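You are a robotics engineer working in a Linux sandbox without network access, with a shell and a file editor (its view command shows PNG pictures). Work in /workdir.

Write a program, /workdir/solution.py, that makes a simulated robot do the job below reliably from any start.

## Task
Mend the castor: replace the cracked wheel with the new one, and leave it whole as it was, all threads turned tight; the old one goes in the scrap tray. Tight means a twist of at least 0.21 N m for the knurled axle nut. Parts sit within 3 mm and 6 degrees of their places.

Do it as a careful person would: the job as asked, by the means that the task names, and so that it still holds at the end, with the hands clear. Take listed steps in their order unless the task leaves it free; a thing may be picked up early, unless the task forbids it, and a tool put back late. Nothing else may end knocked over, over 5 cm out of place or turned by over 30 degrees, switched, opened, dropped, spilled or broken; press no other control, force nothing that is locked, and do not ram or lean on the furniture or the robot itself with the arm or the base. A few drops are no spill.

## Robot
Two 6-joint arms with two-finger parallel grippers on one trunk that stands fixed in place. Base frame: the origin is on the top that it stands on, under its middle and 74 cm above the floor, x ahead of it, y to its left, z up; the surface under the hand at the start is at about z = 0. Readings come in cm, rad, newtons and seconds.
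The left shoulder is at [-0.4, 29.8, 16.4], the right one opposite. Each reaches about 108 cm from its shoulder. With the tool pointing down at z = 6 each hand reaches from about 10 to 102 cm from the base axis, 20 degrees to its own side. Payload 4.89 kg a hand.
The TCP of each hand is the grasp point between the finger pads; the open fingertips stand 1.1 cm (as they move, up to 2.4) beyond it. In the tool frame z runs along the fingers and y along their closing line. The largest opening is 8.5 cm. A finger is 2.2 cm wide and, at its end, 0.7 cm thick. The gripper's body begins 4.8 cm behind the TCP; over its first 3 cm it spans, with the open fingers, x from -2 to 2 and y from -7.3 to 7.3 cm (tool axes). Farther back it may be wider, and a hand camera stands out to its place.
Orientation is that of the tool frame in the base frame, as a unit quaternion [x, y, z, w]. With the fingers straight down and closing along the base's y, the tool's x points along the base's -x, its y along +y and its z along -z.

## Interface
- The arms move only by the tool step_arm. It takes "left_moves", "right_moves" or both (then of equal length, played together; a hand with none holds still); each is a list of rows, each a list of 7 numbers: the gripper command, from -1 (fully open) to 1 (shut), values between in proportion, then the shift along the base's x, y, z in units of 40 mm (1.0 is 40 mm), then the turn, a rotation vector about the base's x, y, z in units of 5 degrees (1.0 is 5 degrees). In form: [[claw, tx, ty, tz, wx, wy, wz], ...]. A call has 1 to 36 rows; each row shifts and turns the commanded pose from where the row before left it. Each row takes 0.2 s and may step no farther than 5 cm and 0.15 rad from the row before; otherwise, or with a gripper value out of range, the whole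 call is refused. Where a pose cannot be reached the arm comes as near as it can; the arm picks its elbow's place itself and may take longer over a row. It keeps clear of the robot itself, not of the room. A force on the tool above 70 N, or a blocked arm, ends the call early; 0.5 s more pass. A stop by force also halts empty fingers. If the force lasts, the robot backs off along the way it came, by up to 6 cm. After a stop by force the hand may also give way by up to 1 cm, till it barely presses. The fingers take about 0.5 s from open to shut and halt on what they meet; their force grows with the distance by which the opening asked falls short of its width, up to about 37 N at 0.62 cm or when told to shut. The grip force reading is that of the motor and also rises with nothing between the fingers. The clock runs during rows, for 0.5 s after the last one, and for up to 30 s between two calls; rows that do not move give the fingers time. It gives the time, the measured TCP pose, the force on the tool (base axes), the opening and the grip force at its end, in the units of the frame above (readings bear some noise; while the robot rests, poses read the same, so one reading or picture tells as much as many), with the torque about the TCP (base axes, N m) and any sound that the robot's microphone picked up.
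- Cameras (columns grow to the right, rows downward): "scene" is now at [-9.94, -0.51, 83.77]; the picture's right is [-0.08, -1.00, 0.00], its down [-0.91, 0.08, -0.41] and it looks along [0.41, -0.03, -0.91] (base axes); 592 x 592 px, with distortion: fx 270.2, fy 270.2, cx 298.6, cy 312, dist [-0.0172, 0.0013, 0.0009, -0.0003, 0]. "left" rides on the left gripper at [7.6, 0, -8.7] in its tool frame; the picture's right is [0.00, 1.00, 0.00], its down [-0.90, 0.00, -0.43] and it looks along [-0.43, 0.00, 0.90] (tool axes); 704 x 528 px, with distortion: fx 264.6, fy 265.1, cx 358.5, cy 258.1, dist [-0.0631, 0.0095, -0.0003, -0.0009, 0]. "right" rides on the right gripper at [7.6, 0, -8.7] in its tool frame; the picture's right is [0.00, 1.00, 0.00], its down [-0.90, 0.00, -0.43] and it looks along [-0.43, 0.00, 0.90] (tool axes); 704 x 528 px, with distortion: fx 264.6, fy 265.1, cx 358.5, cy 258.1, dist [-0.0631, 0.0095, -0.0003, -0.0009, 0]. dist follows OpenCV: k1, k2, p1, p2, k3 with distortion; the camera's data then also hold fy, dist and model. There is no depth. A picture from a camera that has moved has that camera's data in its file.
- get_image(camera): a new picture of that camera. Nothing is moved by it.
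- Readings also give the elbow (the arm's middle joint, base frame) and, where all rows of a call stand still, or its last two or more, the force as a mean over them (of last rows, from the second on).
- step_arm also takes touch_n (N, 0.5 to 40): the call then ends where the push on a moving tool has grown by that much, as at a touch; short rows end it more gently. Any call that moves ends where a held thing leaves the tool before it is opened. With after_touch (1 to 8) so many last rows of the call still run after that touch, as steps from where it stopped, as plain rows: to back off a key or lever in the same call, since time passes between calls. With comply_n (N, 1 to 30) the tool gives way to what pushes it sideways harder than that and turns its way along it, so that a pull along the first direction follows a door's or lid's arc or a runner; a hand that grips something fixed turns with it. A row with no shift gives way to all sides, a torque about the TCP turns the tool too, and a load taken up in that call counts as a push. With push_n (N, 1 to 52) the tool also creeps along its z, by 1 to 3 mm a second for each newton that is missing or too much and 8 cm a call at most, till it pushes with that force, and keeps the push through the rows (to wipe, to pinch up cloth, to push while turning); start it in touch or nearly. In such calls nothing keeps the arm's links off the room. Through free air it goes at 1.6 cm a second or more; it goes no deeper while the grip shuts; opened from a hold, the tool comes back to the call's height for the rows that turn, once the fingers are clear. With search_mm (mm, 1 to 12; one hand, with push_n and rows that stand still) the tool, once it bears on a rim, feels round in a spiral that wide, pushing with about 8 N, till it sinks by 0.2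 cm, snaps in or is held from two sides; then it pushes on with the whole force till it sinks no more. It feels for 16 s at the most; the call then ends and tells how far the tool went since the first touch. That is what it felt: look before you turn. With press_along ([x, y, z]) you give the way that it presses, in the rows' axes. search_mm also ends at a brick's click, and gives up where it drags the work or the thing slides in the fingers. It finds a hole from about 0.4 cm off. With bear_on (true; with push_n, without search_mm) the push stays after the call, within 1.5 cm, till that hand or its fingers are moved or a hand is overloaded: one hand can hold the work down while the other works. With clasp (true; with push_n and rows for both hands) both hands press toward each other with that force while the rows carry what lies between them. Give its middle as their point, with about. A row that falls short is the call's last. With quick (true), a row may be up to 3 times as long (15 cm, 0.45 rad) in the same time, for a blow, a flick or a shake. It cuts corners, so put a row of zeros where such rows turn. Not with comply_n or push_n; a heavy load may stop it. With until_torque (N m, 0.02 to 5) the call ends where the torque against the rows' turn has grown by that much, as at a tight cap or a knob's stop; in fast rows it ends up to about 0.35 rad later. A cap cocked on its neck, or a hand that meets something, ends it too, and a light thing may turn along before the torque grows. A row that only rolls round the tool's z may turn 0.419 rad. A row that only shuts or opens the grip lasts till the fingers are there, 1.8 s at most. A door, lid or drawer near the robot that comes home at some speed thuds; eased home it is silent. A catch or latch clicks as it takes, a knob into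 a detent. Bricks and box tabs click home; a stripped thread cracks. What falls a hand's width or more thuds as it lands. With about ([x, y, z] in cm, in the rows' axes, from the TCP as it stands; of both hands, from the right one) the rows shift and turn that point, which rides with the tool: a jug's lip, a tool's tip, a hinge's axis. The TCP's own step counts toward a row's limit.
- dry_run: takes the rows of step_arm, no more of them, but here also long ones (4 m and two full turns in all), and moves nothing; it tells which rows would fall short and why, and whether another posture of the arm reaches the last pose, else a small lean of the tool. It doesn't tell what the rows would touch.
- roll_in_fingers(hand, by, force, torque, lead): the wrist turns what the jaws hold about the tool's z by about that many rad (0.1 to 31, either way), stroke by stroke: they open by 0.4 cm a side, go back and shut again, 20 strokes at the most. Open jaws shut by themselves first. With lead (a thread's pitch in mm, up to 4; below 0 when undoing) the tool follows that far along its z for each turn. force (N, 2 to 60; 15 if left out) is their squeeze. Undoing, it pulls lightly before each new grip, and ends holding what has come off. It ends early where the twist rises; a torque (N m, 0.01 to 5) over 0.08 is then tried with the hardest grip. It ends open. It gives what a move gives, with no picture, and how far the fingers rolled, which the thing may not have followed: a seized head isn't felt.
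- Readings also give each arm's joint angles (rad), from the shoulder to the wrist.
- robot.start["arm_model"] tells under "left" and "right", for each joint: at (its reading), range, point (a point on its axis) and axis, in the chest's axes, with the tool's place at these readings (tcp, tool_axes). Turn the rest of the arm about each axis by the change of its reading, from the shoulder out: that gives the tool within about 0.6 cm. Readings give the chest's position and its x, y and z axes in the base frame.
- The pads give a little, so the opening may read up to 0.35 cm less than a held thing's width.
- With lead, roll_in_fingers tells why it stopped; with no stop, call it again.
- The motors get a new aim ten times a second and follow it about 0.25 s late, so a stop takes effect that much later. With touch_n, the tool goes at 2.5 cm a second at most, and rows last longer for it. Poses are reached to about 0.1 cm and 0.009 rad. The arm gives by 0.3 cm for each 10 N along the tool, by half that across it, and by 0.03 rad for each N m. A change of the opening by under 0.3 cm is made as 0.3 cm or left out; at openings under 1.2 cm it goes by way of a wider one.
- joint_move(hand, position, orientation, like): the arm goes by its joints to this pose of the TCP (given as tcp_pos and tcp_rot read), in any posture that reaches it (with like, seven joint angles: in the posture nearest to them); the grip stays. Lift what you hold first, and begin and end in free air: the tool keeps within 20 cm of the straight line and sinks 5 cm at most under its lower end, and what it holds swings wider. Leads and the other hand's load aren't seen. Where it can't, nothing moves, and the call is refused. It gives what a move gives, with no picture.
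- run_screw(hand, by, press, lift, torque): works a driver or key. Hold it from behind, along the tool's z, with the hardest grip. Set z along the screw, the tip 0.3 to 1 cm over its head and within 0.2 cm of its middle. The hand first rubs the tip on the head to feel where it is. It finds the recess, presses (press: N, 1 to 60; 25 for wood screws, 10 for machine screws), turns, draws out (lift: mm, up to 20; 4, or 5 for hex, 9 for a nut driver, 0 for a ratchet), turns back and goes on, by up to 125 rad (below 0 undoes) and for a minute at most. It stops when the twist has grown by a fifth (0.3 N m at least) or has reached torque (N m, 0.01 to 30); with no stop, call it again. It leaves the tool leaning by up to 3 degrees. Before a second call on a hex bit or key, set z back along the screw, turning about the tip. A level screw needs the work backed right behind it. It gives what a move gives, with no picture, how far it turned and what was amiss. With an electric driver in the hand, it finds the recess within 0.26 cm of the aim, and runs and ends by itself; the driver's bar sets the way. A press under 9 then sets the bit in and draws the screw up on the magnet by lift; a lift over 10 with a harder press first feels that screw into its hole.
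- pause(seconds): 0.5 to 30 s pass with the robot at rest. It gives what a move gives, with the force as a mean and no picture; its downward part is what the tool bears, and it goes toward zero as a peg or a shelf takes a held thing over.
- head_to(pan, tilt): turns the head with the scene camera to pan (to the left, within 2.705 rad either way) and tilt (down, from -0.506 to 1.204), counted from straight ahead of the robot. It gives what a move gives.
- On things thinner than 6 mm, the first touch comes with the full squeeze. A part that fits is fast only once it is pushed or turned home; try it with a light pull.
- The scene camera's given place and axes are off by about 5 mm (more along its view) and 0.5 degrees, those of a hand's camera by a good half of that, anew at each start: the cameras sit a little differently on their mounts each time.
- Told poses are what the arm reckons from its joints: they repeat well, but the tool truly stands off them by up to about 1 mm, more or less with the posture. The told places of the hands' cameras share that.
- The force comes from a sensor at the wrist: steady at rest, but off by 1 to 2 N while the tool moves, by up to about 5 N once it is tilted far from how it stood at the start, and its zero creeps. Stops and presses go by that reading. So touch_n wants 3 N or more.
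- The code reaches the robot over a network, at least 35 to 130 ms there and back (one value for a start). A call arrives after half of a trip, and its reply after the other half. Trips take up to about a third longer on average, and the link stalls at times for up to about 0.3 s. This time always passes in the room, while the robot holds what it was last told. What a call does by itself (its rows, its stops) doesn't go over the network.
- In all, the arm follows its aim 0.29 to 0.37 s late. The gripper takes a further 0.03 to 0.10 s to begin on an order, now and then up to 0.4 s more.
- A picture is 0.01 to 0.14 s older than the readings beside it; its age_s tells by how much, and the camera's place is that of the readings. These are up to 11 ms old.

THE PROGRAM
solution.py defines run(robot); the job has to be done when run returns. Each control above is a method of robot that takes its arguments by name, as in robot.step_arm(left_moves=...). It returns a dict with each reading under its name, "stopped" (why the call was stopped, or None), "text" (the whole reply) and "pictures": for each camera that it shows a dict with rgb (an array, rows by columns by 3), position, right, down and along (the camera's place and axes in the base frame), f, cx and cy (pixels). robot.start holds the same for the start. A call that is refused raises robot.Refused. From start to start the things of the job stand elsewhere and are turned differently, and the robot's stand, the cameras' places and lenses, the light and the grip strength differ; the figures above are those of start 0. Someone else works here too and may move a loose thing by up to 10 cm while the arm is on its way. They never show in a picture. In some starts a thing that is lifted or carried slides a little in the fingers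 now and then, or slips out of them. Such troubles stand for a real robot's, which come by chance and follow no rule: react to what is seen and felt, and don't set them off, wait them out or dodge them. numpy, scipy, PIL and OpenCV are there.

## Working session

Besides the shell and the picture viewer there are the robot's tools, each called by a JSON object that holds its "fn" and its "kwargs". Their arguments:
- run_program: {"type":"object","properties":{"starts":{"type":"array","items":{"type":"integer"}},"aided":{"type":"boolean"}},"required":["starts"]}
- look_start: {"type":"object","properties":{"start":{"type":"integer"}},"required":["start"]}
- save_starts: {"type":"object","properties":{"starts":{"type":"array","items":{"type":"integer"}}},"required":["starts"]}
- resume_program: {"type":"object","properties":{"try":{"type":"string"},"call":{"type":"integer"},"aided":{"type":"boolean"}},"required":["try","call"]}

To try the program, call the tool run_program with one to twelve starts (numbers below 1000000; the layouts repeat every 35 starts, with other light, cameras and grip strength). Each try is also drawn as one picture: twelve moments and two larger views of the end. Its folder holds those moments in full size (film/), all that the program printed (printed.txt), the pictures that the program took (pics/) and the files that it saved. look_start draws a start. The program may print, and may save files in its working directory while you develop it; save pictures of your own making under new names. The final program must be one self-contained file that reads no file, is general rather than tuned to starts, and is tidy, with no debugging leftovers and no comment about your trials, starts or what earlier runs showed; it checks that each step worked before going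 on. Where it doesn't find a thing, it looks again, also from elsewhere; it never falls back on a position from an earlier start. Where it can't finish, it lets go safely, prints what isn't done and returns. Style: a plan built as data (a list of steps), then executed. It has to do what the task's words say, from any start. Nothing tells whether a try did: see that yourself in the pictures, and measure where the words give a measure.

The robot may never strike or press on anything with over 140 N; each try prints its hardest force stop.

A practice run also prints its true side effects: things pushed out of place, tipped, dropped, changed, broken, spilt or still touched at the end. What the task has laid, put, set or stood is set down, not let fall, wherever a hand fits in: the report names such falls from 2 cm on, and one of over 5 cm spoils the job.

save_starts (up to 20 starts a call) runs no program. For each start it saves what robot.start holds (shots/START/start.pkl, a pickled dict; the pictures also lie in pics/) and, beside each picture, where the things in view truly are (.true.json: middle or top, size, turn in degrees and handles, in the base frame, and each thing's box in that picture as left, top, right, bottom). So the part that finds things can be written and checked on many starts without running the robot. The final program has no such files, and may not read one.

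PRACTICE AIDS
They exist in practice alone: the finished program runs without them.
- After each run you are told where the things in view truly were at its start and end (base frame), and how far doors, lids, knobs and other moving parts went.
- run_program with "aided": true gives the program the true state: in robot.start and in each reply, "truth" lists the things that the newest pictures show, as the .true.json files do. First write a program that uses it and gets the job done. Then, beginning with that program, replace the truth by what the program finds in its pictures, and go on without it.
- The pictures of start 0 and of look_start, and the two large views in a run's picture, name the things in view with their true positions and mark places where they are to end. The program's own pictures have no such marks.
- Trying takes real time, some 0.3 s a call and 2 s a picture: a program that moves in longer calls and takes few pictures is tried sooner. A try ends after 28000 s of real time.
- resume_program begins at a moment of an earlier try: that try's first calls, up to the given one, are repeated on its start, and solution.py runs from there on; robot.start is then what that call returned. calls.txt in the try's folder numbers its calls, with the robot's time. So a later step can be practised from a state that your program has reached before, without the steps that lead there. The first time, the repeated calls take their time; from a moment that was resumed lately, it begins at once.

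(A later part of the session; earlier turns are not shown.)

```bash
cd /workdir && grep -v image runs/014*/printed.txt | cut -c1-250
```

```text
  #81 t147 r0 {'seconds': 0.5} [28.19, -15.4, 17.99] yaw 3.080 tilt 0.004 F [0.6, 0.5, -0.2] T [-0.06, 0.09, -0.01] o 2.89  
  #81 t148 r0 {'seconds': 0.5} [28.19, -15.4, 17.99] yaw 3.080 tilt 0.004 F [0.0, 0.7, -0.5] T [-0.08, 0.01, -0.01] o 2.89  
  #83 t149 r1  [28.19, -15.61, 17.99] yaw 3.080 tilt 0.004 F [0.2, 0.7, -0.5] T [-0.11, 0.04, -0.01] o 2.89  
  #84 t150 r0 {'seconds': 0.5} [28.18, -15.6, 17.98] yaw 3.080 tilt 0.004 F [0.1, 0.6, -0.3] T [-0.09, 0.02, 0.0] o 2.89  
     align [ 28.137 -15.597  15.28 ] yaw 3.080 agree 0.73 change [ 0.014  0.115 -0.034] [-0.001 -0.011 -0.   ]
  #86 t151 r1  [28.13, -15.57, 15.55] yaw 3.080 tilt 0.004 F [0.3, 0.5, 0.4] T [-0.07, 0.06, 0.01] o 2.89  
  #87 t152 r1  [28.24, -15.51, 15.28] yaw 3.080 tilt 0.008 F [-0.6, 0.6, 0.2] T [-0.09, -0.09, 0.01] o 2.89  
  #88 t153 r1  [28.22, -15.48, 15.01] yaw 3.082 tilt 0.007 F [0.0, -0.3, 0.1] T [0.06, 0.0, 0.01] o 2.89  
  #89 t156 r7 {'touch_n': 6} [28.19, -15.52, 14.13] yaw 3.082 tilt 0.006 F [-1.9, -2.4, -0.1] T [-0.05, 0.0, 0.0] o 2.89 stopped in row 7 (right hand): the force on the tool changed by as muc 
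   thread_on nut True 0.02
  #90 t157 r0 {'seconds': 0.5} [28.19, -15.52, 14.18] yaw 3.082 tilt 0.006 F [-1.7, -2.2, -0.2] T [-0.04, 0.03, 0.0] o 2.89  
     TRUTH knurled axle nut [28.3, -15.5, 12.3] 106.0 0 [11.5, 13.1]
  #92 t158 r1  [28.2, -15.53, 14.18] yaw 3.082 tilt 0.006 F [-1.6, -2.3, -0.2] T [-0.04, 0.04, 0.0] o 2.89  
  #93 t162 r14 {'until_torque': 0.12} [28.18, -15.6, 13.97] yaw -2.120 tilt 0.006 F [0.7, -4.6, -4.7] T [0.1, 0.01, 0.04] o 2.89  
  #94 t163 r0 {'seconds': 0.5} [28.18, -15.6, 13.97] yaw -2.122 tilt 0.006 F [0.6, -3.9, -4.8] T [0.05, 0.0, 0.03] o 2.89  
     TRUTH knurled axle nut [28.3, -15.6, 12.1] 167.0 0 [11.3, 12.9]
  #96 t164 r1  [28.18, -15.6, 13.97] yaw -2.122 tilt 0.006 F [0.8, -3.8, -5.1] T [0.02, 0.01, 0.04] o 2.89  
  #97 t166 r2  [28.18, -15.6, 13.97] yaw -2.122 tilt 0.006 F [0.2, -0.4, 0.4] T [0.06, 0.04, 0.01] o 4.28  
  #98 t170 r14  [28.22, -15.46, 14.12] yaw 3.080 tilt 0.008 F [-0.3, 0.7, 0.3] T [-0.09, -0.03, 0.01] o 4.28  
  #99 t171 r2  [28.21, -15.55, 14.11] yaw 3.080 tilt 0.006 F [0.2, -2.7, 0.9] T [-0.14, 0.05, -0.01] o 2.96  
  #100 t172 r1  [28.21, -15.55, 14.11] yaw 3.078 tilt 0.009 F [-1.5, -3.7, 3.3] T [-0.14, 0.01, 0.01] o 2.96  
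  #101 t176 r14 {'until_torque': 0.12} [28.2, -15.54, 14.02] yaw -2.120 tilt 0.004 F [-0.2, -2.6, 1.1] T [-0.1, -0.02, 0.04] o 2.96  
  #102 t177 r0 {'seconds': 0.5} [28.2, -15.54, 14.02] yaw -2.122 tilt 0.003 F [-0.4, -2.1, 0.7] T [-0.15, -0.03, 0.03] o 2.96  
     TRUTH knurled axle nut [28.3, -15.6, 12.0] -129.0 0 [11.2, 12.8]
  #104 t178 r1  [28.19, -15.54, 14.02] yaw -2.122 tilt 0.003 F [-0.2, -2.4, 1.1] T [-0.1, -0.04, 0.0] o 2.96  
  #105 t180 r2  [28.22, -15.45, 14.01] yaw -2.122 tilt 0.004 F [0.2, 0.4, 0.3] T [-0.05, 0.03, 0.01] o 4.24  
  #106 t183 r14  [28.23, -15.45, 14.0] yaw 3.076 tilt 0.008 F [-0.5, 0.5, 1.0] T [-0.07, -0.05, 0.0] o 4.24  
  #107 t185 r2  [28.23, -15.55, 13.99] yaw 3.074 tilt 0.009 F [-0.9, -3.0, 1.9] T [-0.21, -0.03, -0.01] o 3.0  
  #108 t186 r1  [28.23, -15.55, 13.99] yaw 3.074 tilt 0.009 F [-1.4, -3.4, 4.8] T [-0.24, 0.0, 0.0] o 3.0  
  #109 t189 r14 {'until_torque': 0.12} [28.2, -15.55, 13.9] yaw -2.118 tilt 0.000 F [0.5, -2.4, 1.4] T [-0.24, 0.07, 0.02] o 3.0  
  #110 t190 r0 {'seconds': 0.5} [28.2, -15.55, 13.9] yaw -2.118 tilt 0.002 F [0.5, -2.2, 1.6] T [-0.27, 0.06, 0.02] o 3.0  
     TRUTH knurled axle nut [28.3, -15.6, 11.9] -66.0 0 [11.1, 12.7]
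  #112 t192 r1  [28.2, -15.55, 13.9] yaw -2.118 tilt 0.002 F [0.6, -2.4, 1.7] T [-0.25, 0.06, 0.02] o 3.0  
  #113 t193 r2  [28.21, -15.47, 13.9] yaw -2.127 tilt 0.007 F [-0.4, 0.8, 0.6] T [-0.12, -0.05, 0.02] o 4.32  
  #114 t196 r14  [28.18, -15.51, 13.9] yaw 3.080 tilt 0.007 F [-0.6, 0.7, 0.8] T [-0.09, -0.1, 0.01] o 4.32  
  #115 t198 r2  [28.19, -15.55, 13.89] yaw 3.078 tilt 0.003 F [-0.8, -3.9, 1.6] T [-0.01, -0.07, 0.0] o 2.96  
  #116 t200 r1  [28.19, -15.55, 13.89] yaw 3.078 tilt 0.003 F [-0.9, -3.5, 1.4] T [-0.06, -0.09, 0.01] o 2.96  
  #117 t203 r14 {'until_torque': 0.12} [28.18, -15.57, 13.81] yaw -2.127 tilt 0.006 F [-0.3, -3.5, 1.5] T [-0.2, 0.0, 0.03] o 2.96  
  #118 t204 r0 {'seconds': 0.5} [28.18, -15.57, 13.81] yaw -2.127 tilt 0.006 F [-0.6, -3.7, 1.9] T [-0.17, -0.06, 0.03] o 2.96  
     TRUTH knurled axle nut [28.3, -15.6, 11.8] -5.0 0 [11.0, 12.6]
  #120 t205 r1  [28.18, -15.57, 13.81] yaw -2.127 tilt 0.004 F [-0.8, -3.4, 1.7] T [-0.19, -0.09, 0.04] o 2.96  
  #121 t207 r2  [28.19, -15.49, 13.81] yaw -2.119 tilt 0.004 F [-0.3, 0.4, 1.2] T [-0.07, -0.03, 0.0] o 4.28  
  #122 t210 r14  [28.19, -15.47, 13.85] yaw 3.078 tilt 0.006 F [-0.2, 0.4, 1.2] T [-0.06, -0.01, 0.01] o 4.28  
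  #123 t212 r2  [28.21, -15.55, 13.83] yaw 3.078 tilt 0.006 F [-0.8, -2.6, 1.5] T [-0.24, -0.07, 0.0] o 2.83  
  #124 t213 r1  [28.21, -15.55, 13.83] yaw 3.078 tilt 0.006 F [-1.0, -3.4, 4.5] T [-0.23, 0.03, 0.0] o 2.83  
  #125 t217 r14 {'until_torque': 0.12} [28.19, -15.56, 13.73] yaw -2.118 tilt 0.004 F [-0.5, -3.9, 1.3] T [0.0, -0.01, 0.04] o 2.83  
  #126 t218 r0 {'seconds': 0.5} [28.19, -15.56, 13.73] yaw -2.119 tilt 0.004 F [-0.3, -3.7, 1.1] T [-0.02, 0.01, 0.03] o 2.83  
     TRUTH knurled axle nut [28.3, -15.6, 11.7] 58.0 0 [10.9, 12.5]
  #128 t219 r1  [28.19, -15.56, 13.73] yaw -2.119 tilt 0.006 F [-0.2, -3.6, 1.1] T [-0.01, 0.02, 0.03] o 2.83  
  #129 t221 r2  [28.2, -15.47, 13.73] yaw -2.119 tilt 0.008 F [0.2, -0.1, 0.9] T [0.02, 0.04, 0.01] o 4.28  
  #130 t224 r14  [28.17, -15.51, 13.69] yaw 3.078 tilt 0.006 F [-0.1, -0.2, 0.3] T [0.02, 0.01, 0.0] o 4.28  
  #131 t226 r2  [28.21, -15.58, 13.68] yaw 3.078 tilt 0.003 F [-0.1, -2.6, 1.4] T [-0.05, -0.06, 0.01] o 2.96  
  #132 t226 r1  [28.21, -15.58, 13.68] yaw 3.078 tilt 0.003 F [-0.3, -2.5, 0.8] T [-0.06, -0.08, 0.01] o 2.96  
  #133 t231 r14 {'until_torque': 0.12} [28.19, -15.56, 13.59] yaw -2.119 tilt 0.008 F [0.0, -3.6, 1.2] T [-0.08, 0.03, 0.03] o 2.96  
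  #134 t232 r0 {'seconds': 0.5} [28.19, -15.56, 13.59] yaw -2.119 tilt 0.008 F [0.1, -3.5, 1.3] T [-0.1, 0.07, 0.04] o 2.96  
     TRUTH knurled axle nut [28.3, -15.6, 11.6] 121.0 0 [10.8, 12.4]
  #136 t233 r1  [28.19, -15.56, 13.59] yaw -2.119 tilt 0.009 F [0.6, -3.3, 1.1] T [-0.1, 0.11, 0.02] o 2.96  
  #137 t235 r2  [28.21, -15.45, 13.58] yaw -2.119 tilt 0.006 F [0.5, 0.5, 0.9] T [-0.07, 0.07, 0.0] o 4.28  
  #138 t238 r14  [28.2, -15.43, 13.6] yaw 3.080 tilt 0.006 F [0.3, 0.0, 0.5] T [-0.01, 0.05, 0.01] o 4.28  
  #139 t240 r2  [28.2, -15.55, 13.61] yaw 3.078 tilt 0.007 F [0.0, -3.5, 1.1] T [-0.09, -0.01, 0.0] o 3.0  
  #140 t240 r1  [28.2, -15.55, 13.61] yaw 3.078 tilt 0.007 F [-0.8, -3.6, 3.7] T [-0.1, 0.04, 0.0] o 3.0  
  #141 t249 r36 {'until_torque': 0.12} [28.21, -15.56, 13.55] yaw -0.452 tilt 0.004 F [-0.9, -3.7, 1.6] T [-0.05, 0.0, 0.03] o 3.0  
  #142 t253 r17 {'until_torque': 0.12} [28.2, -15.56, 13.52] yaw -2.119 tilt 0.006 F [-0.4, -3.8, 1.5] T [0.0, 0.04, 0.02] o 3.0  
  #143 t254 r0 {'seconds': 0.5} [28.2, -15.56, 13.52] yaw -2.122 tilt 0.008 F [0.0, -3.7, 1.4] T [-0.04, 0.1, 0.03] o 3.0  
     TRUTH knurled axle nut [28.3, -15.6, 11.5] -176.0 0 [10.7, 12.3]
  #145 t256 r1  [28.2, -15.56, 13.52] yaw -2.122 tilt 0.008 F [-0.1, -3.7, 1.4] T [-0.01, 0.1, 0.02] o 3.0  
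  #146 t257 r2  [28.21, -15.45, 13.51] yaw -2.119 tilt 0.008 F [0.3, 0.1, 0.6] T [-0.01, 0.04, 0.0] o 4.32  
  #147 t261 r14  [28.19, -15.51, 13.56] yaw 3.080 tilt 0.009 F [-0.1, 0.7, 0.7] T [-0.09, 0.0, 0.02] o 4.32  
  #148 t263 r2  [28.19, -15.54, 13.57] yaw 3.080 tilt 0.004 F [-1.3, -4.8, 1.2] T [0.01, -0.11, -0.01] o 2.92  
  #149 t264 r1  [28.19, -15.54, 13.57] yaw 3.080 tilt 0.004 F [-1.3, -5.0, 3.7] T [0.04, -0.03, 0.01] o 2.92  
  #150 t271 r36 {'until_torque': 0.12} [28.21, -15.57, 13.5] yaw 0.190 tilt 0.002 F [0.1, 0.4, 0.1] T [-0.09, 0.01, 0.0] o 2.92 stopped in row 31 (right hand): the torque grew by the amount asked; t 
  #151 t272 r0 {'seconds': 0.5} [28.21, -15.57, 13.5] yaw 0.192 tilt 0.002 F [-0.2, 0.0, 0.8] T [-0.11, -0.04, 0.06] o 2.92  
     TRUTH knurled axle nut [28.3, -15.6, 11.4] 16.0 0 [10.6, 12.2]
t: 272.0
left_tcp_pos: [15.22, 13.46, 61.98]
left_tcp_rot: [0.389, 0.921, 0.0, 0.0]
left_ft_force: [0.4, -0.2, 0.4]
left_mean force: [0.19, -0.16, 0.45]
left_torque: [0.04, 0.02, -0.03]
left_opening: 8.52
left_grip_force: 0.1
left_joint angles: [0.796, -0.239, 0.0, 0.997, 0.757, 1.571, -0.003]
left_elbow: [-1.61, 48.69, 57.7]
right_tcp_pos: [28.21, -15.57, 13.5]
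right_tcp_rot: [-0.096, 0.995, 0.0, -0.001]
right_ft_force: [-0.2, 0.0, 0.8]
right_mean force: [0.09, 0.38, 0.35]
right_torque: [-0.11, -0.04, 0.06]
right_opening: 2.92
right_grip_force: 35.3
right_joint angles: [0.475, -0.291, 0.0, 2.379, 2.087, 1.571, 0.281]
right_elbow: [-5.19, -46.9, 57.1]
chest position: [0.02, 0.0, 16.41]
chest axes: [[1.0, 0.0, 0.0], [0.0, 1.0, 0.0], [0.0, 0.0, 1.0]]
head pan, tilt: [-0.082, 1.152]
  #153 t273 r1  [28.21, -15.57, 13.5] yaw 0.166 tilt 0.003 F [0.5, 0.3, 0.2] T [-0.21, -0.02, 0.19] o 2.92  
  #154 t274 r0 {'seconds': 0.5} [28.21, -15.57, 13.5] yaw 0.164 tilt 0.003 F [0.1, 0.3, 0.3] T [0.05, 0.06, 0.14] o 2.92  
     TRUTH knurled axle nut [28.3, -15.6, 11.4] 14.0 0 [10.6, 12.2]
  #156 t276 r1  [28.21, -15.57, 13.5] yaw 0.142 tilt 0.003 F [-0.2, -1.1, 1.9] T [-0.03, 0.02, 0.28] o 2.92  
  #157 t277 r0 {'seconds': 0.5} [28.2, -15.57, 13.5] yaw 0.134 tilt 0.004 F [-0.2, -0.1, 0.6] T [0.15, 0.02, 0.1] o 2.92  
     TRUTH knurled axle nut [28.3, -15.6, 11.4] 12.0 0 [10.6, 12.2]
  #159 t278 r1  [28.2, -15.57, 13.5] yaw 0.112 tilt 0.004 F [1.6, 1.9, 0.4] T [-0.35, 0.08, 0.33] o 2.92  
  #160 t279 r0 {'seconds': 0.5} [28.2, -15.57, 13.5] yaw 0.110 tilt 0.004 F [0.5, 0.4, 0.3] T [0.1, 0.04, 0.16] o 2.92  
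     TRUTH knurled axle nut [28.3, -15.6, 11.4] 10.0 0 [10.6, 12.2]
  #162 t280 r1  [28.2, -15.57, 13.49] yaw 0.084 tilt 0.004 F [0.6, 0.4, 0.5] T [0.05, 0.04, 0.37] o 2.92  
  #163 t281 r0 {'seconds': 0.5} [28.2, -15.57, 13.49] yaw 0.082 tilt 0.004 F [0.7, 0.9, 0.8] T [-0.3, 0.04, 0.36] o 2.92  
     TRUTH knurled axle nut [28.3, -15.6, 11.4] 9.0 0 [10.6, 12.2]
  #165 t282 r1  [28.2, -15.57, 13.49] yaw 0.056 tilt 0.004 F [-0.8, -1.1, 2.2] T [0.16, -0.03, 0.39] o 2.92  
  #166 t284 r0 {'seconds': 0.5} [28.2, -15.57, 13.49] yaw 0.050 tilt 0.004 F [0.5, 0.4, 0.5] T [0.08, 0.0, 0.32] o 2.92  
     TRUTH knurled axle nut [28.3, -15.6, 11.4] 7.0 0 [10.6, 12.2]
  #168 t285 r1  [28.2, -15.57, 13.49] yaw 0.028 tilt 0.004 F [0.6, 0.2, 1.0] T [-0.28, 0.07, 0.45] o 2.92  
  #169 t286 r0 {'seconds': 0.5} [28.2, -15.57, 13.49] yaw 0.024 tilt 0.004 F [1.4, 1.1, 0.7] T [-0.32, 0.12, 0.42] o 2.92  
     TRUTH knurled axle nut [28.3, -15.6, 11.4] 6.0 0 [10.6, 12.2]
  #171 t287 r1  [28.2, -15.57, 13.48] yaw -0.004 tilt 0.004 F [0.5, -0.3, 0.8] T [0.08, 0.02, 0.55] o 2.92  
  #172 t288 r0 {'seconds': 0.5} [28.2, -15.57, 13.48] yaw -0.008 tilt 0.004 F [-0.5, -1.2, 2.1] T [0.22, -0.02, 0.23] o 2.92  
     TRUTH knurled axle nut [28.3, -15.6, 11.4] 4.0 0 [10.6, 12.2]
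  #174 t289 r1  [28.2, -15.57, 13.48] yaw -0.034 tilt 0.004 F [0.6, -0.1, 1.2] T [-0.06, 0.05, 0.53] o 2.92  
  #175 t290 r0 {'seconds': 0.5} [28.19, -15.57, 13.47] yaw -0.038 tilt 0.003 F [1.5, 0.9, 0.6] T [-0.16, 0.08, 0.45] o 2.92  
     TRUTH knurled axle nut [28.3, -15.6, 11.4] 4.0 0 [10.6, 12.2]
  #177 t292 r1  [28.19, -15.57, 13.47] yaw -0.060 tilt 0.003 F [0.4, -0.4, 0.9] T [-0.01, 0.02, 0.52] o 2.92  
  #178 t293 r0 {'seconds': 0.5} [28.18, -15.57, 13.47] yaw -0.068 tilt 0.003 F [-1.1, -1.4, 2.7] T [0.05, -0.02, 0.31] o 2.96  
     TRUTH knurled axle nut [28.3, -15.6, 11.4] 4.0 0 [10.6, 12.2]
  #180 t294 r1  [28.18, -15.57, 13.46] yaw -0.094 tilt 0.002 F [0.7, -0.6, 0.9] T [0.01, 0.08, 0.5] o 2.96  
  #181 t295 r0 {'seconds': 0.5} [28.17, -15.57, 13.46] yaw -0.102 tilt 0.000 F [-0.5, -1.0, 2.0] T [-0.07, 0.08, 0.28] o 2.96  
     TRUTH knurled axle nut [28.3, -15.6, 11.4] 3.0 0 [10.6, 12.2]
```

```bash
cd /workdir; ls; cat build.sh; wc -l src/*.py dev/*.py; cat src/00* 2>/dev/null; cat src/10_geometry.py src/20_shapes.py src/25_parts.py
```

```text
__pycache__
build.sh
dev
pics
runs
shots
solution.py
src
start0
summ.py
#!/bin/bash
cd /workdir
if [ $# = 0 ]; then cat src/*.py > solution.py; else cat src/*.py dev/harness.py "$@" > solution.py; fi
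python3 -m py_compile solution.py && wc -l solution.py
  193 src/10_geometry.py
   77 src/20_shapes.py
   36 src/25_parts.py
  182 src/30_view.py
   35 src/40_table.py
  124 src/50_arm.py
  413 src/60_job.py
   14 src/70_plan.py
   60 dev/base.py
   17 dev/col1.py
   13 dev/crop.py
   30 dev/e1.py
   26 dev/e2.py
   42 dev/e3.py
    9 dev/e4.py
   22 dev/e5.py
   74 dev/harness.py
   13 dev/m1.py
   21 dev/m2.py
   13 dev/m3.py
   21 dev/m4.py
   15 dev/main1.py
   14 dev/ortho.py
   29 dev/refine.py
   12 dev/sheet.py
   13 dev/t_scene.py
   43 dev/util.py
   22 dev/x1.py
 1583 total
import itertools
from dataclasses import dataclass

import cv2
import numpy as np
from scipy import ndimage, optimize, spatial
from scipy.spatial.transform import Rotation

UP = np.array([0.0, 0.0, 1.0])


class Trouble(Exception):
    """A step did not work."""


# ---------------------------------------------------------------- poses (4 x 4 matrices, cm)

def pose(place=(0, 0, 0), turn=(0, 0, 0)):
    matrix = np.eye(4)
    matrix[:3, :3] = Rotation.from_rotvec(turn).as_matrix()
    matrix[:3, 3] = place
    return matrix


def level(x, y, z, yaw=0.0):
    return pose((x, y, z), (0, 0, yaw))


def at_height(matrix, z):
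    return level(0, 0, z - matrix[2, 3]) @ matrix


def raised(matrix, by):
    return level(0, 0, by) @ matrix


def carry(matrix, points):
    return np.asarray(points, float) @ matrix[:3, :3].T + matrix[:3, 3]


def inverse(matrix):
    return np.linalg.inv(matrix)


def yaw_of(matrix):
    return np.arctan2(matrix[1, 0], matrix[0, 0])


def tilt_of(matrix):
    return np.arccos(np.clip(matrix[2, 2], -1, 1))


def turn_of(matrix):
    return Rotation.from_matrix(matrix[:3, :3]).as_rotvec()


def wrap(angle):
    return (angle + np.pi) % (2 * np.pi) - np.pi


def distance(a, b):
    """Distance between two poses in the table's plane."""
    return float(np.hypot(*(a - b)[:2, 3]))


# ---------------------------------------------------------------- shapes

class Shape:
    """Edges that show in pictures, solids that hide them, and points of known colour."""

    SPACING = 0.2

    def __init__(self):
        self.points, self.tangents = np.zeros((0, 3)), np.zeros((0, 3))
        self.solids = []
        self.patches = []

    def _edge(self, points, tangents):
        self.points = np.vstack([self.points, points])
        self.tangents = np.vstack([self.tangents, np.broadcast_to(tangents, points.shape)])
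        return self

    def circle(self, radius, z, x=0.0, y=0.0):
        count = int(np.clip(2 * np.pi * radius / self.SPACING, 24, 90))
        angle = np.arange(count) * 2 * np.pi / count
        cos, sin, zero = np.cos(angle), np.sin(angle), np.zeros(count)
        return self._edge(np.c_[x + radius * cos, y + radius * sin, z + zero], np.c_[-sin, cos, zero])

    def line(self, a, b):
        a, b = np.array(a, float), np.array(b, float)
        length = np.linalg.norm(b - a)
        count = int(np.clip(length / self.SPACING, 4, 40))
        return self._edge(a + np.outer((np.arange(count) + 1) / (count + 1), b - a), (b - a) / length)

    def rectangle(self, xs, ys, z):
        corners = [(xs[0], ys[0], z), (xs[1], ys[0], z), (xs[1], ys[1], z), (xs[0], ys[1], z)]
        for a, b in zip(corners, corners[1:] + corners[:1]):
            self.line(a, b)
        return self

    def cylinder(self, radius, zs, x=0.0, rims=()):
        self.solids.append((np.array([x - radius, -radius, zs[0]]), np.array([x + radius, radius, zs[1]]), True))
        for z in rims:
            self.circle(radius, z, x)
        return self

    def box(self, xs, ys, zs, rims=()):
        low, high = np.sort([xs, ys, zs], axis=1).T
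        self.solids.append((low, high, False))
        for z in rims:
            self.rectangle(xs, ys, z)
        return self

    def patch(self, colour, points):
        self.patches.append((colour, np.array(points, float)))
        return self

    def band(self, colour, radius, z, count=12):
        angle = np.arange(count) * 2 * np.pi / count
        return self.patch(colour, np.c_[radius * np.cos(angle), radius * np.sin(angle), np.full(count, z)])

    def area(self, colour, xs, ys, z):
        return self.patch(colour, [(x, y, z) for x in xs for y in ys])

    def add(self, other, z):
        """Takes in another shape, raised by z."""
        self._edge(other.points + z * UP, other.tangents)
        self.solids += [(low + z * UP, high + z * UP, is_round) for low, high, is_round in other.solids]
        return self

    def gap(self, columns, margin=1.0):
        """Least sideways distance between the solids and columns (x, y, height of their top)."""
        least = np.inf
        for low, high, is_round in self.solids:
            off = np.abs(columns[columns[:, 2] + margin > low[2], :2] - (low[:2] + high[:2]) / 2)
            half = (high[:2] - low[:2]) / 2
            gaps = np.hypot(*off.T) - half[0] if is_round else np.hypot(*np.maximum(off - half, 0).T)
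            least = min(least, gaps.min(initial=np.inf))
        return least

    def columns(self):
        """Points all over the tops of the solids."""
        found = []
        for low, high, is_round in self.solids:
            xs, ys = (np.linspace(low[k], high[k], int(high[k] - low[k]) + 3) for k in (0, 1))
            tops = np.array([(x, y, high[2]) for x in xs for y in ys])
            if is_round:
                middle, radius = (low[:2] + high[:2]) / 2, (high[0] - low[0]) / 2
                off = tops[:, :2] - middle
                tops[:, :2] = middle + off * (radius / np.maximum(np.hypot(*off.T), radius))[:, None]
            found.append(tops)
        return np.vstack(found)

    def hides(self, points, eye):
        """Which points lie behind a solid as seen from the eye, all in the shape's frame."""
        ray = eye - points
        ray = np.where(np.abs(ray) < 1e-9, 1e-9, ray)
        hidden = np.zeros(len(points), bool)
        for low, high, is_round in self.solids:
            ends = np.stack([(low + 0.01 - points) / ray, (high - 0.01 - points) / ray])
            enter, leave = ends.min(0).max(1), ends.max(0).min(1)
            if is_round:
                off = points[:, :2] - (low[:2] + high[:2]) / 2
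                square = (ray[:, :2] ** 2).sum(1)
                middle = -(off * ray[:, :2]).sum(1) / square
                half = middle ** 2 - ((off ** 2).sum(1) - ((high[0] - low[0]) / 2 - 0.01) ** 2) / square
                half = np.where(half > 0, np.sqrt(np.abs(half)), -1.0)
                enter, leave = np.maximum(enter, middle - half), np.minimum(leave, middle + half)
            hidden |= np.maximum(enter, 0) < np.minimum(leave, 1)
        return hidden


def fingertip(opening):
    """How far the fingertips stand beyond the TCP at this opening."""
    return float(np.interp(opening, [0, 2.0, 3.5, 4.5, 5.5, 6.5, 7.5, 8.5],
                           [2.36, 2.39, 2.29, 2.14, 1.96, 1.73, 1.44, 1.07]))


def gripper_shape(opening):
    """The gripper, a little larger than it is, in the hand's frame: the tool's, turned so that z is up."""
    tip, half = -fingertip(opening), opening / 2
    shape = Shape().box((-3.9, 3.9), (-4.2, 4.2), (7.4, 14)).box((-2.1, 2.1), (-4.5, 4.5), (4.7, 9))
    for side in (-1, 1):
        shape.box((-1.25, 1.25), (side * (half - 0.12), side * (half + 0.95)), (tip - 0.15, tip + 4.0))
        shape.box((-1.3, 1.3), (side * half, side * (half + 1.8)), (tip + 1.2, tip + 4.2))
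        shape.box((-2.1, 2.1), (side * (half - 0.2), side * (half + 3.4)), (tip + 3.6, 9))
        shape.box((-2.1, 2.1), (side * 0.6, side * 7.4), (tip + 5.6, 9))
    return shape


def hand_shape(opening):
    """The gripper with its camera and the wrist."""
    return gripper_shape(opening).box((-11, 0), (-3.2, 3.2), (6.2, 14)).cylinder(6.5, (14, 30))


# ---------------------------------------------------------------- the castor and its parts
# A part's origin is at its foot, in the middle of its axle hole; x points to the castor's swivel.

def nut_shape():
    shape = Shape().cylinder(1.48, (0, 1.6), rims=(0, 1.6)).circle(0.45, 1.6)
    return shape.band("brass", 1.0, 1.6).band("table", 2.5, 0)


def washer_shape():
    shape = Shape().cylinder(1.32, (0, 0.5), rims=(0, 0.5)).circle(0.5, 0.5)
    return shape.band("steel", 0.9, 0.5).band("table", 2.0, 0)


def plate_shape():
    shape = Shape().box((-1.8, 9.45), (-1.8, 1.8), (0, 0.7), rims=(0, 0.7))
    for side in (-1, 1):
        shape.box((2.3, 7.4), (side * 1.47, side * 1.77), (0.7, 1.58), rims=(1.58,))
    shape.circle(0.5, 0.7).circle(0.43, 0.7, x=8.4)
    shape.area("steel", (-1.2, 1.2, 3, 5, 7, 9), (-1.0, 1.0), 0.7)
    return shape.area("table", (-1, 1.5, 4, 6.5, 9), (-2.9, 2.9), 0).area("table", (-2.6, 10.3), (-1, 1), 0)


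def guard_shape():
    shape = Shape().cylinder(2.38, (0, 1.05), rims=(0, 1.05)).circle(0.6, 1.05)
    return shape.band("black", 1.6, 1.05).band("table", 3.3, 0)


def wheel_shape(colour):
    shape = Shape().cylinder(5.0, (0.85, 1.95), rims=(0.85, 1.95)).circle(4.33, 1.95)
    shape.cylinder(1.88, (0, 2.8), rims=(2.8,)).circle(1.25, 2.8).circle(0.67, 2.8)
    return shape.band(colour, 2.8, 1.9, 10).band(colour, 4.4, 1.9, 14).band("table", 6.6, 0, 16)


def brake_shape():
    shape = Shape().box((-4.58, -2.45), (-2.1, 2.1), (0, 2.0), rims=(0, 2.0))
    shape.line((-4.05, -2.1, 2.0), (-4.05, 2.1, 2.0))
    shape.box((-2.6, -0.9), (-0.85, 0.85), (0.8, 1.35)).box((1.1, 5.4), (-0.6, 0.6), (0.8, 1.35))
    for side in (-1, 1):
        shape.line((1.3, side * 0.6, 1.35), (5.2, side * 0.6, 1.35))
    shape.cylinder(1.37, (0.8, 1.35), rims=(1.35,)).circle(0.67, 1.35)
    shape.cylinder(0.85, (0, 2.05), x=6.0, rims=(2.05,)).circle(0.4, 2.05, x=6.0)
    shape.area("red", (-3.3,), (-1.5, -0.5, 0.5, 1.5), 2.05).area("red", (-1.6, 1.6, 2.6, 3.6, 4.6), (0,), 1.3)
    return shape.area("table", (2.5, 4.0, 6.0), (-1.9, 1.9), 0)


def frame_shape():
    """What stays on the table: base plate, post, swivel, clamp block and axle."""
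    shape = Shape().box((-4.0, 16.4), (-4.5, 4.5), (0, 0.7), rims=(0, 0.7))
    shape.box((7.4, 9.4), (-1.7, 1.7), (0.7, 9.35), rims=(9.35,))
    shape.box((12.0, 15.0), (-2.3, 2.3), (0.7, 8.0))
    shape.box((9.4, 11.3), (-3.3, 3.3), (2.6, 9.3)).box((-1.8, 9.4), (-1.8, 1.8), (0.7, 2.5))
    shape.box((14.6, 16.4), (-0.9, 0.9), (5.0, 6.9))
    shape.cylinder(2.4, (2.5, 3.5)).cylinder(0.55, (2.5, 11.6)).cylinder(0.55, (2.5, 7.2), x=6.0)
    shape.area("blue", (5.5, 8, 12.5, 15.5), (-3.8, 3.8), 0.7).area("blue", (13, 14.2), (-1.5, 1.5), 8.0)
    return shape.area("table", (-2, 3, 8, 13), (-7.5, 7.5), 0).area("table", (-7.5,), (-3, 3), 0)


def castor_shape(parts):
    """The whole castor, with these parts on their seats."""
    shape = frame_shape()
    for part in parts:
        shape.add(part.shape, part.seat)
    shape.band("brass", 0.9, 12.2).band("grey", 4.0, 8.2)
    return shape.area("steel", (3, 5, 7, 9), (-0.8, 0.8), 10.1)


def tray_shape():
    shape = Shape().box((-8, 8), (-8, 8), (0, 0.4))
    for side in (-1, 1):
        shape.box((side * 7.6, side * 8), (-8, 8), (0, 4)).box((-8, 8), (side * 7.6, side * 8), (0, 4))
        for z in (0, 4):
            shape.line((side * 8, -7, z), (side * 8, 7, z)).line((-7, side * 8, z), (7, side * 8, z))
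        shape.area("table", (side * 11,), (-5, 0, 5), 0).area("table", (-5, 0, 5), (side * 11,), 0)
        shape.area("yellow", (side * 6.6,), (-6.6, 0, 6.6), 3).area("yellow", (0,), (side * 6.6,), 3)
    return shape


@dataclass(eq=False)
class Part:
    name: str
    shape: Shape
    seat: float              # height of its foot on the axle
    width: float             # between the fingers
    bite: float              # height of the fingertips above its foot
    grip_x: float = 0.0      # where it is gripped, from its axle hole
    is_round: bool = True
    place: str = "axle"      # axle, hand, table or tray
    where: np.ndarray = None

    @property
    def grip(self):
        """The hand's pose in the part's frame."""
        return level(self.grip_x, 0, self.bite + fingertip(self.width))

    @property
    def height(self):
        return max(high[2] for _, high, _ in self.shape.solids)


def make_parts():
    parts = [
        Part("cracked wheel", wheel_shape("brown"), 2.9, 3.78, 2.12),
        Part("brake block", brake_shape(), 4.92, 4.2, 0.5, grip_x=-3.55, is_round=False),
        Part("outer wheel", wheel_shape("grey"), 6.23, 3.78, 2.12),
        Part("thread guard", guard_shape(), 8.3, 4.76, 0.2),
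        Part("fork plate", plate_shape(), 9.4, 3.6, 0.2, grip_x=4.2, is_round=False),
        Part("washer", washer_shape(), 10.1, 2.65, 0.08),
        Part("nut", nut_shape(), 10.6, 2.96, 0.3),
        Part("new wheel", wheel_shape("grey"), 2.9, 3.78, 2.12, place="table"),
    ]
    return {part.name: part for part in parts}
```

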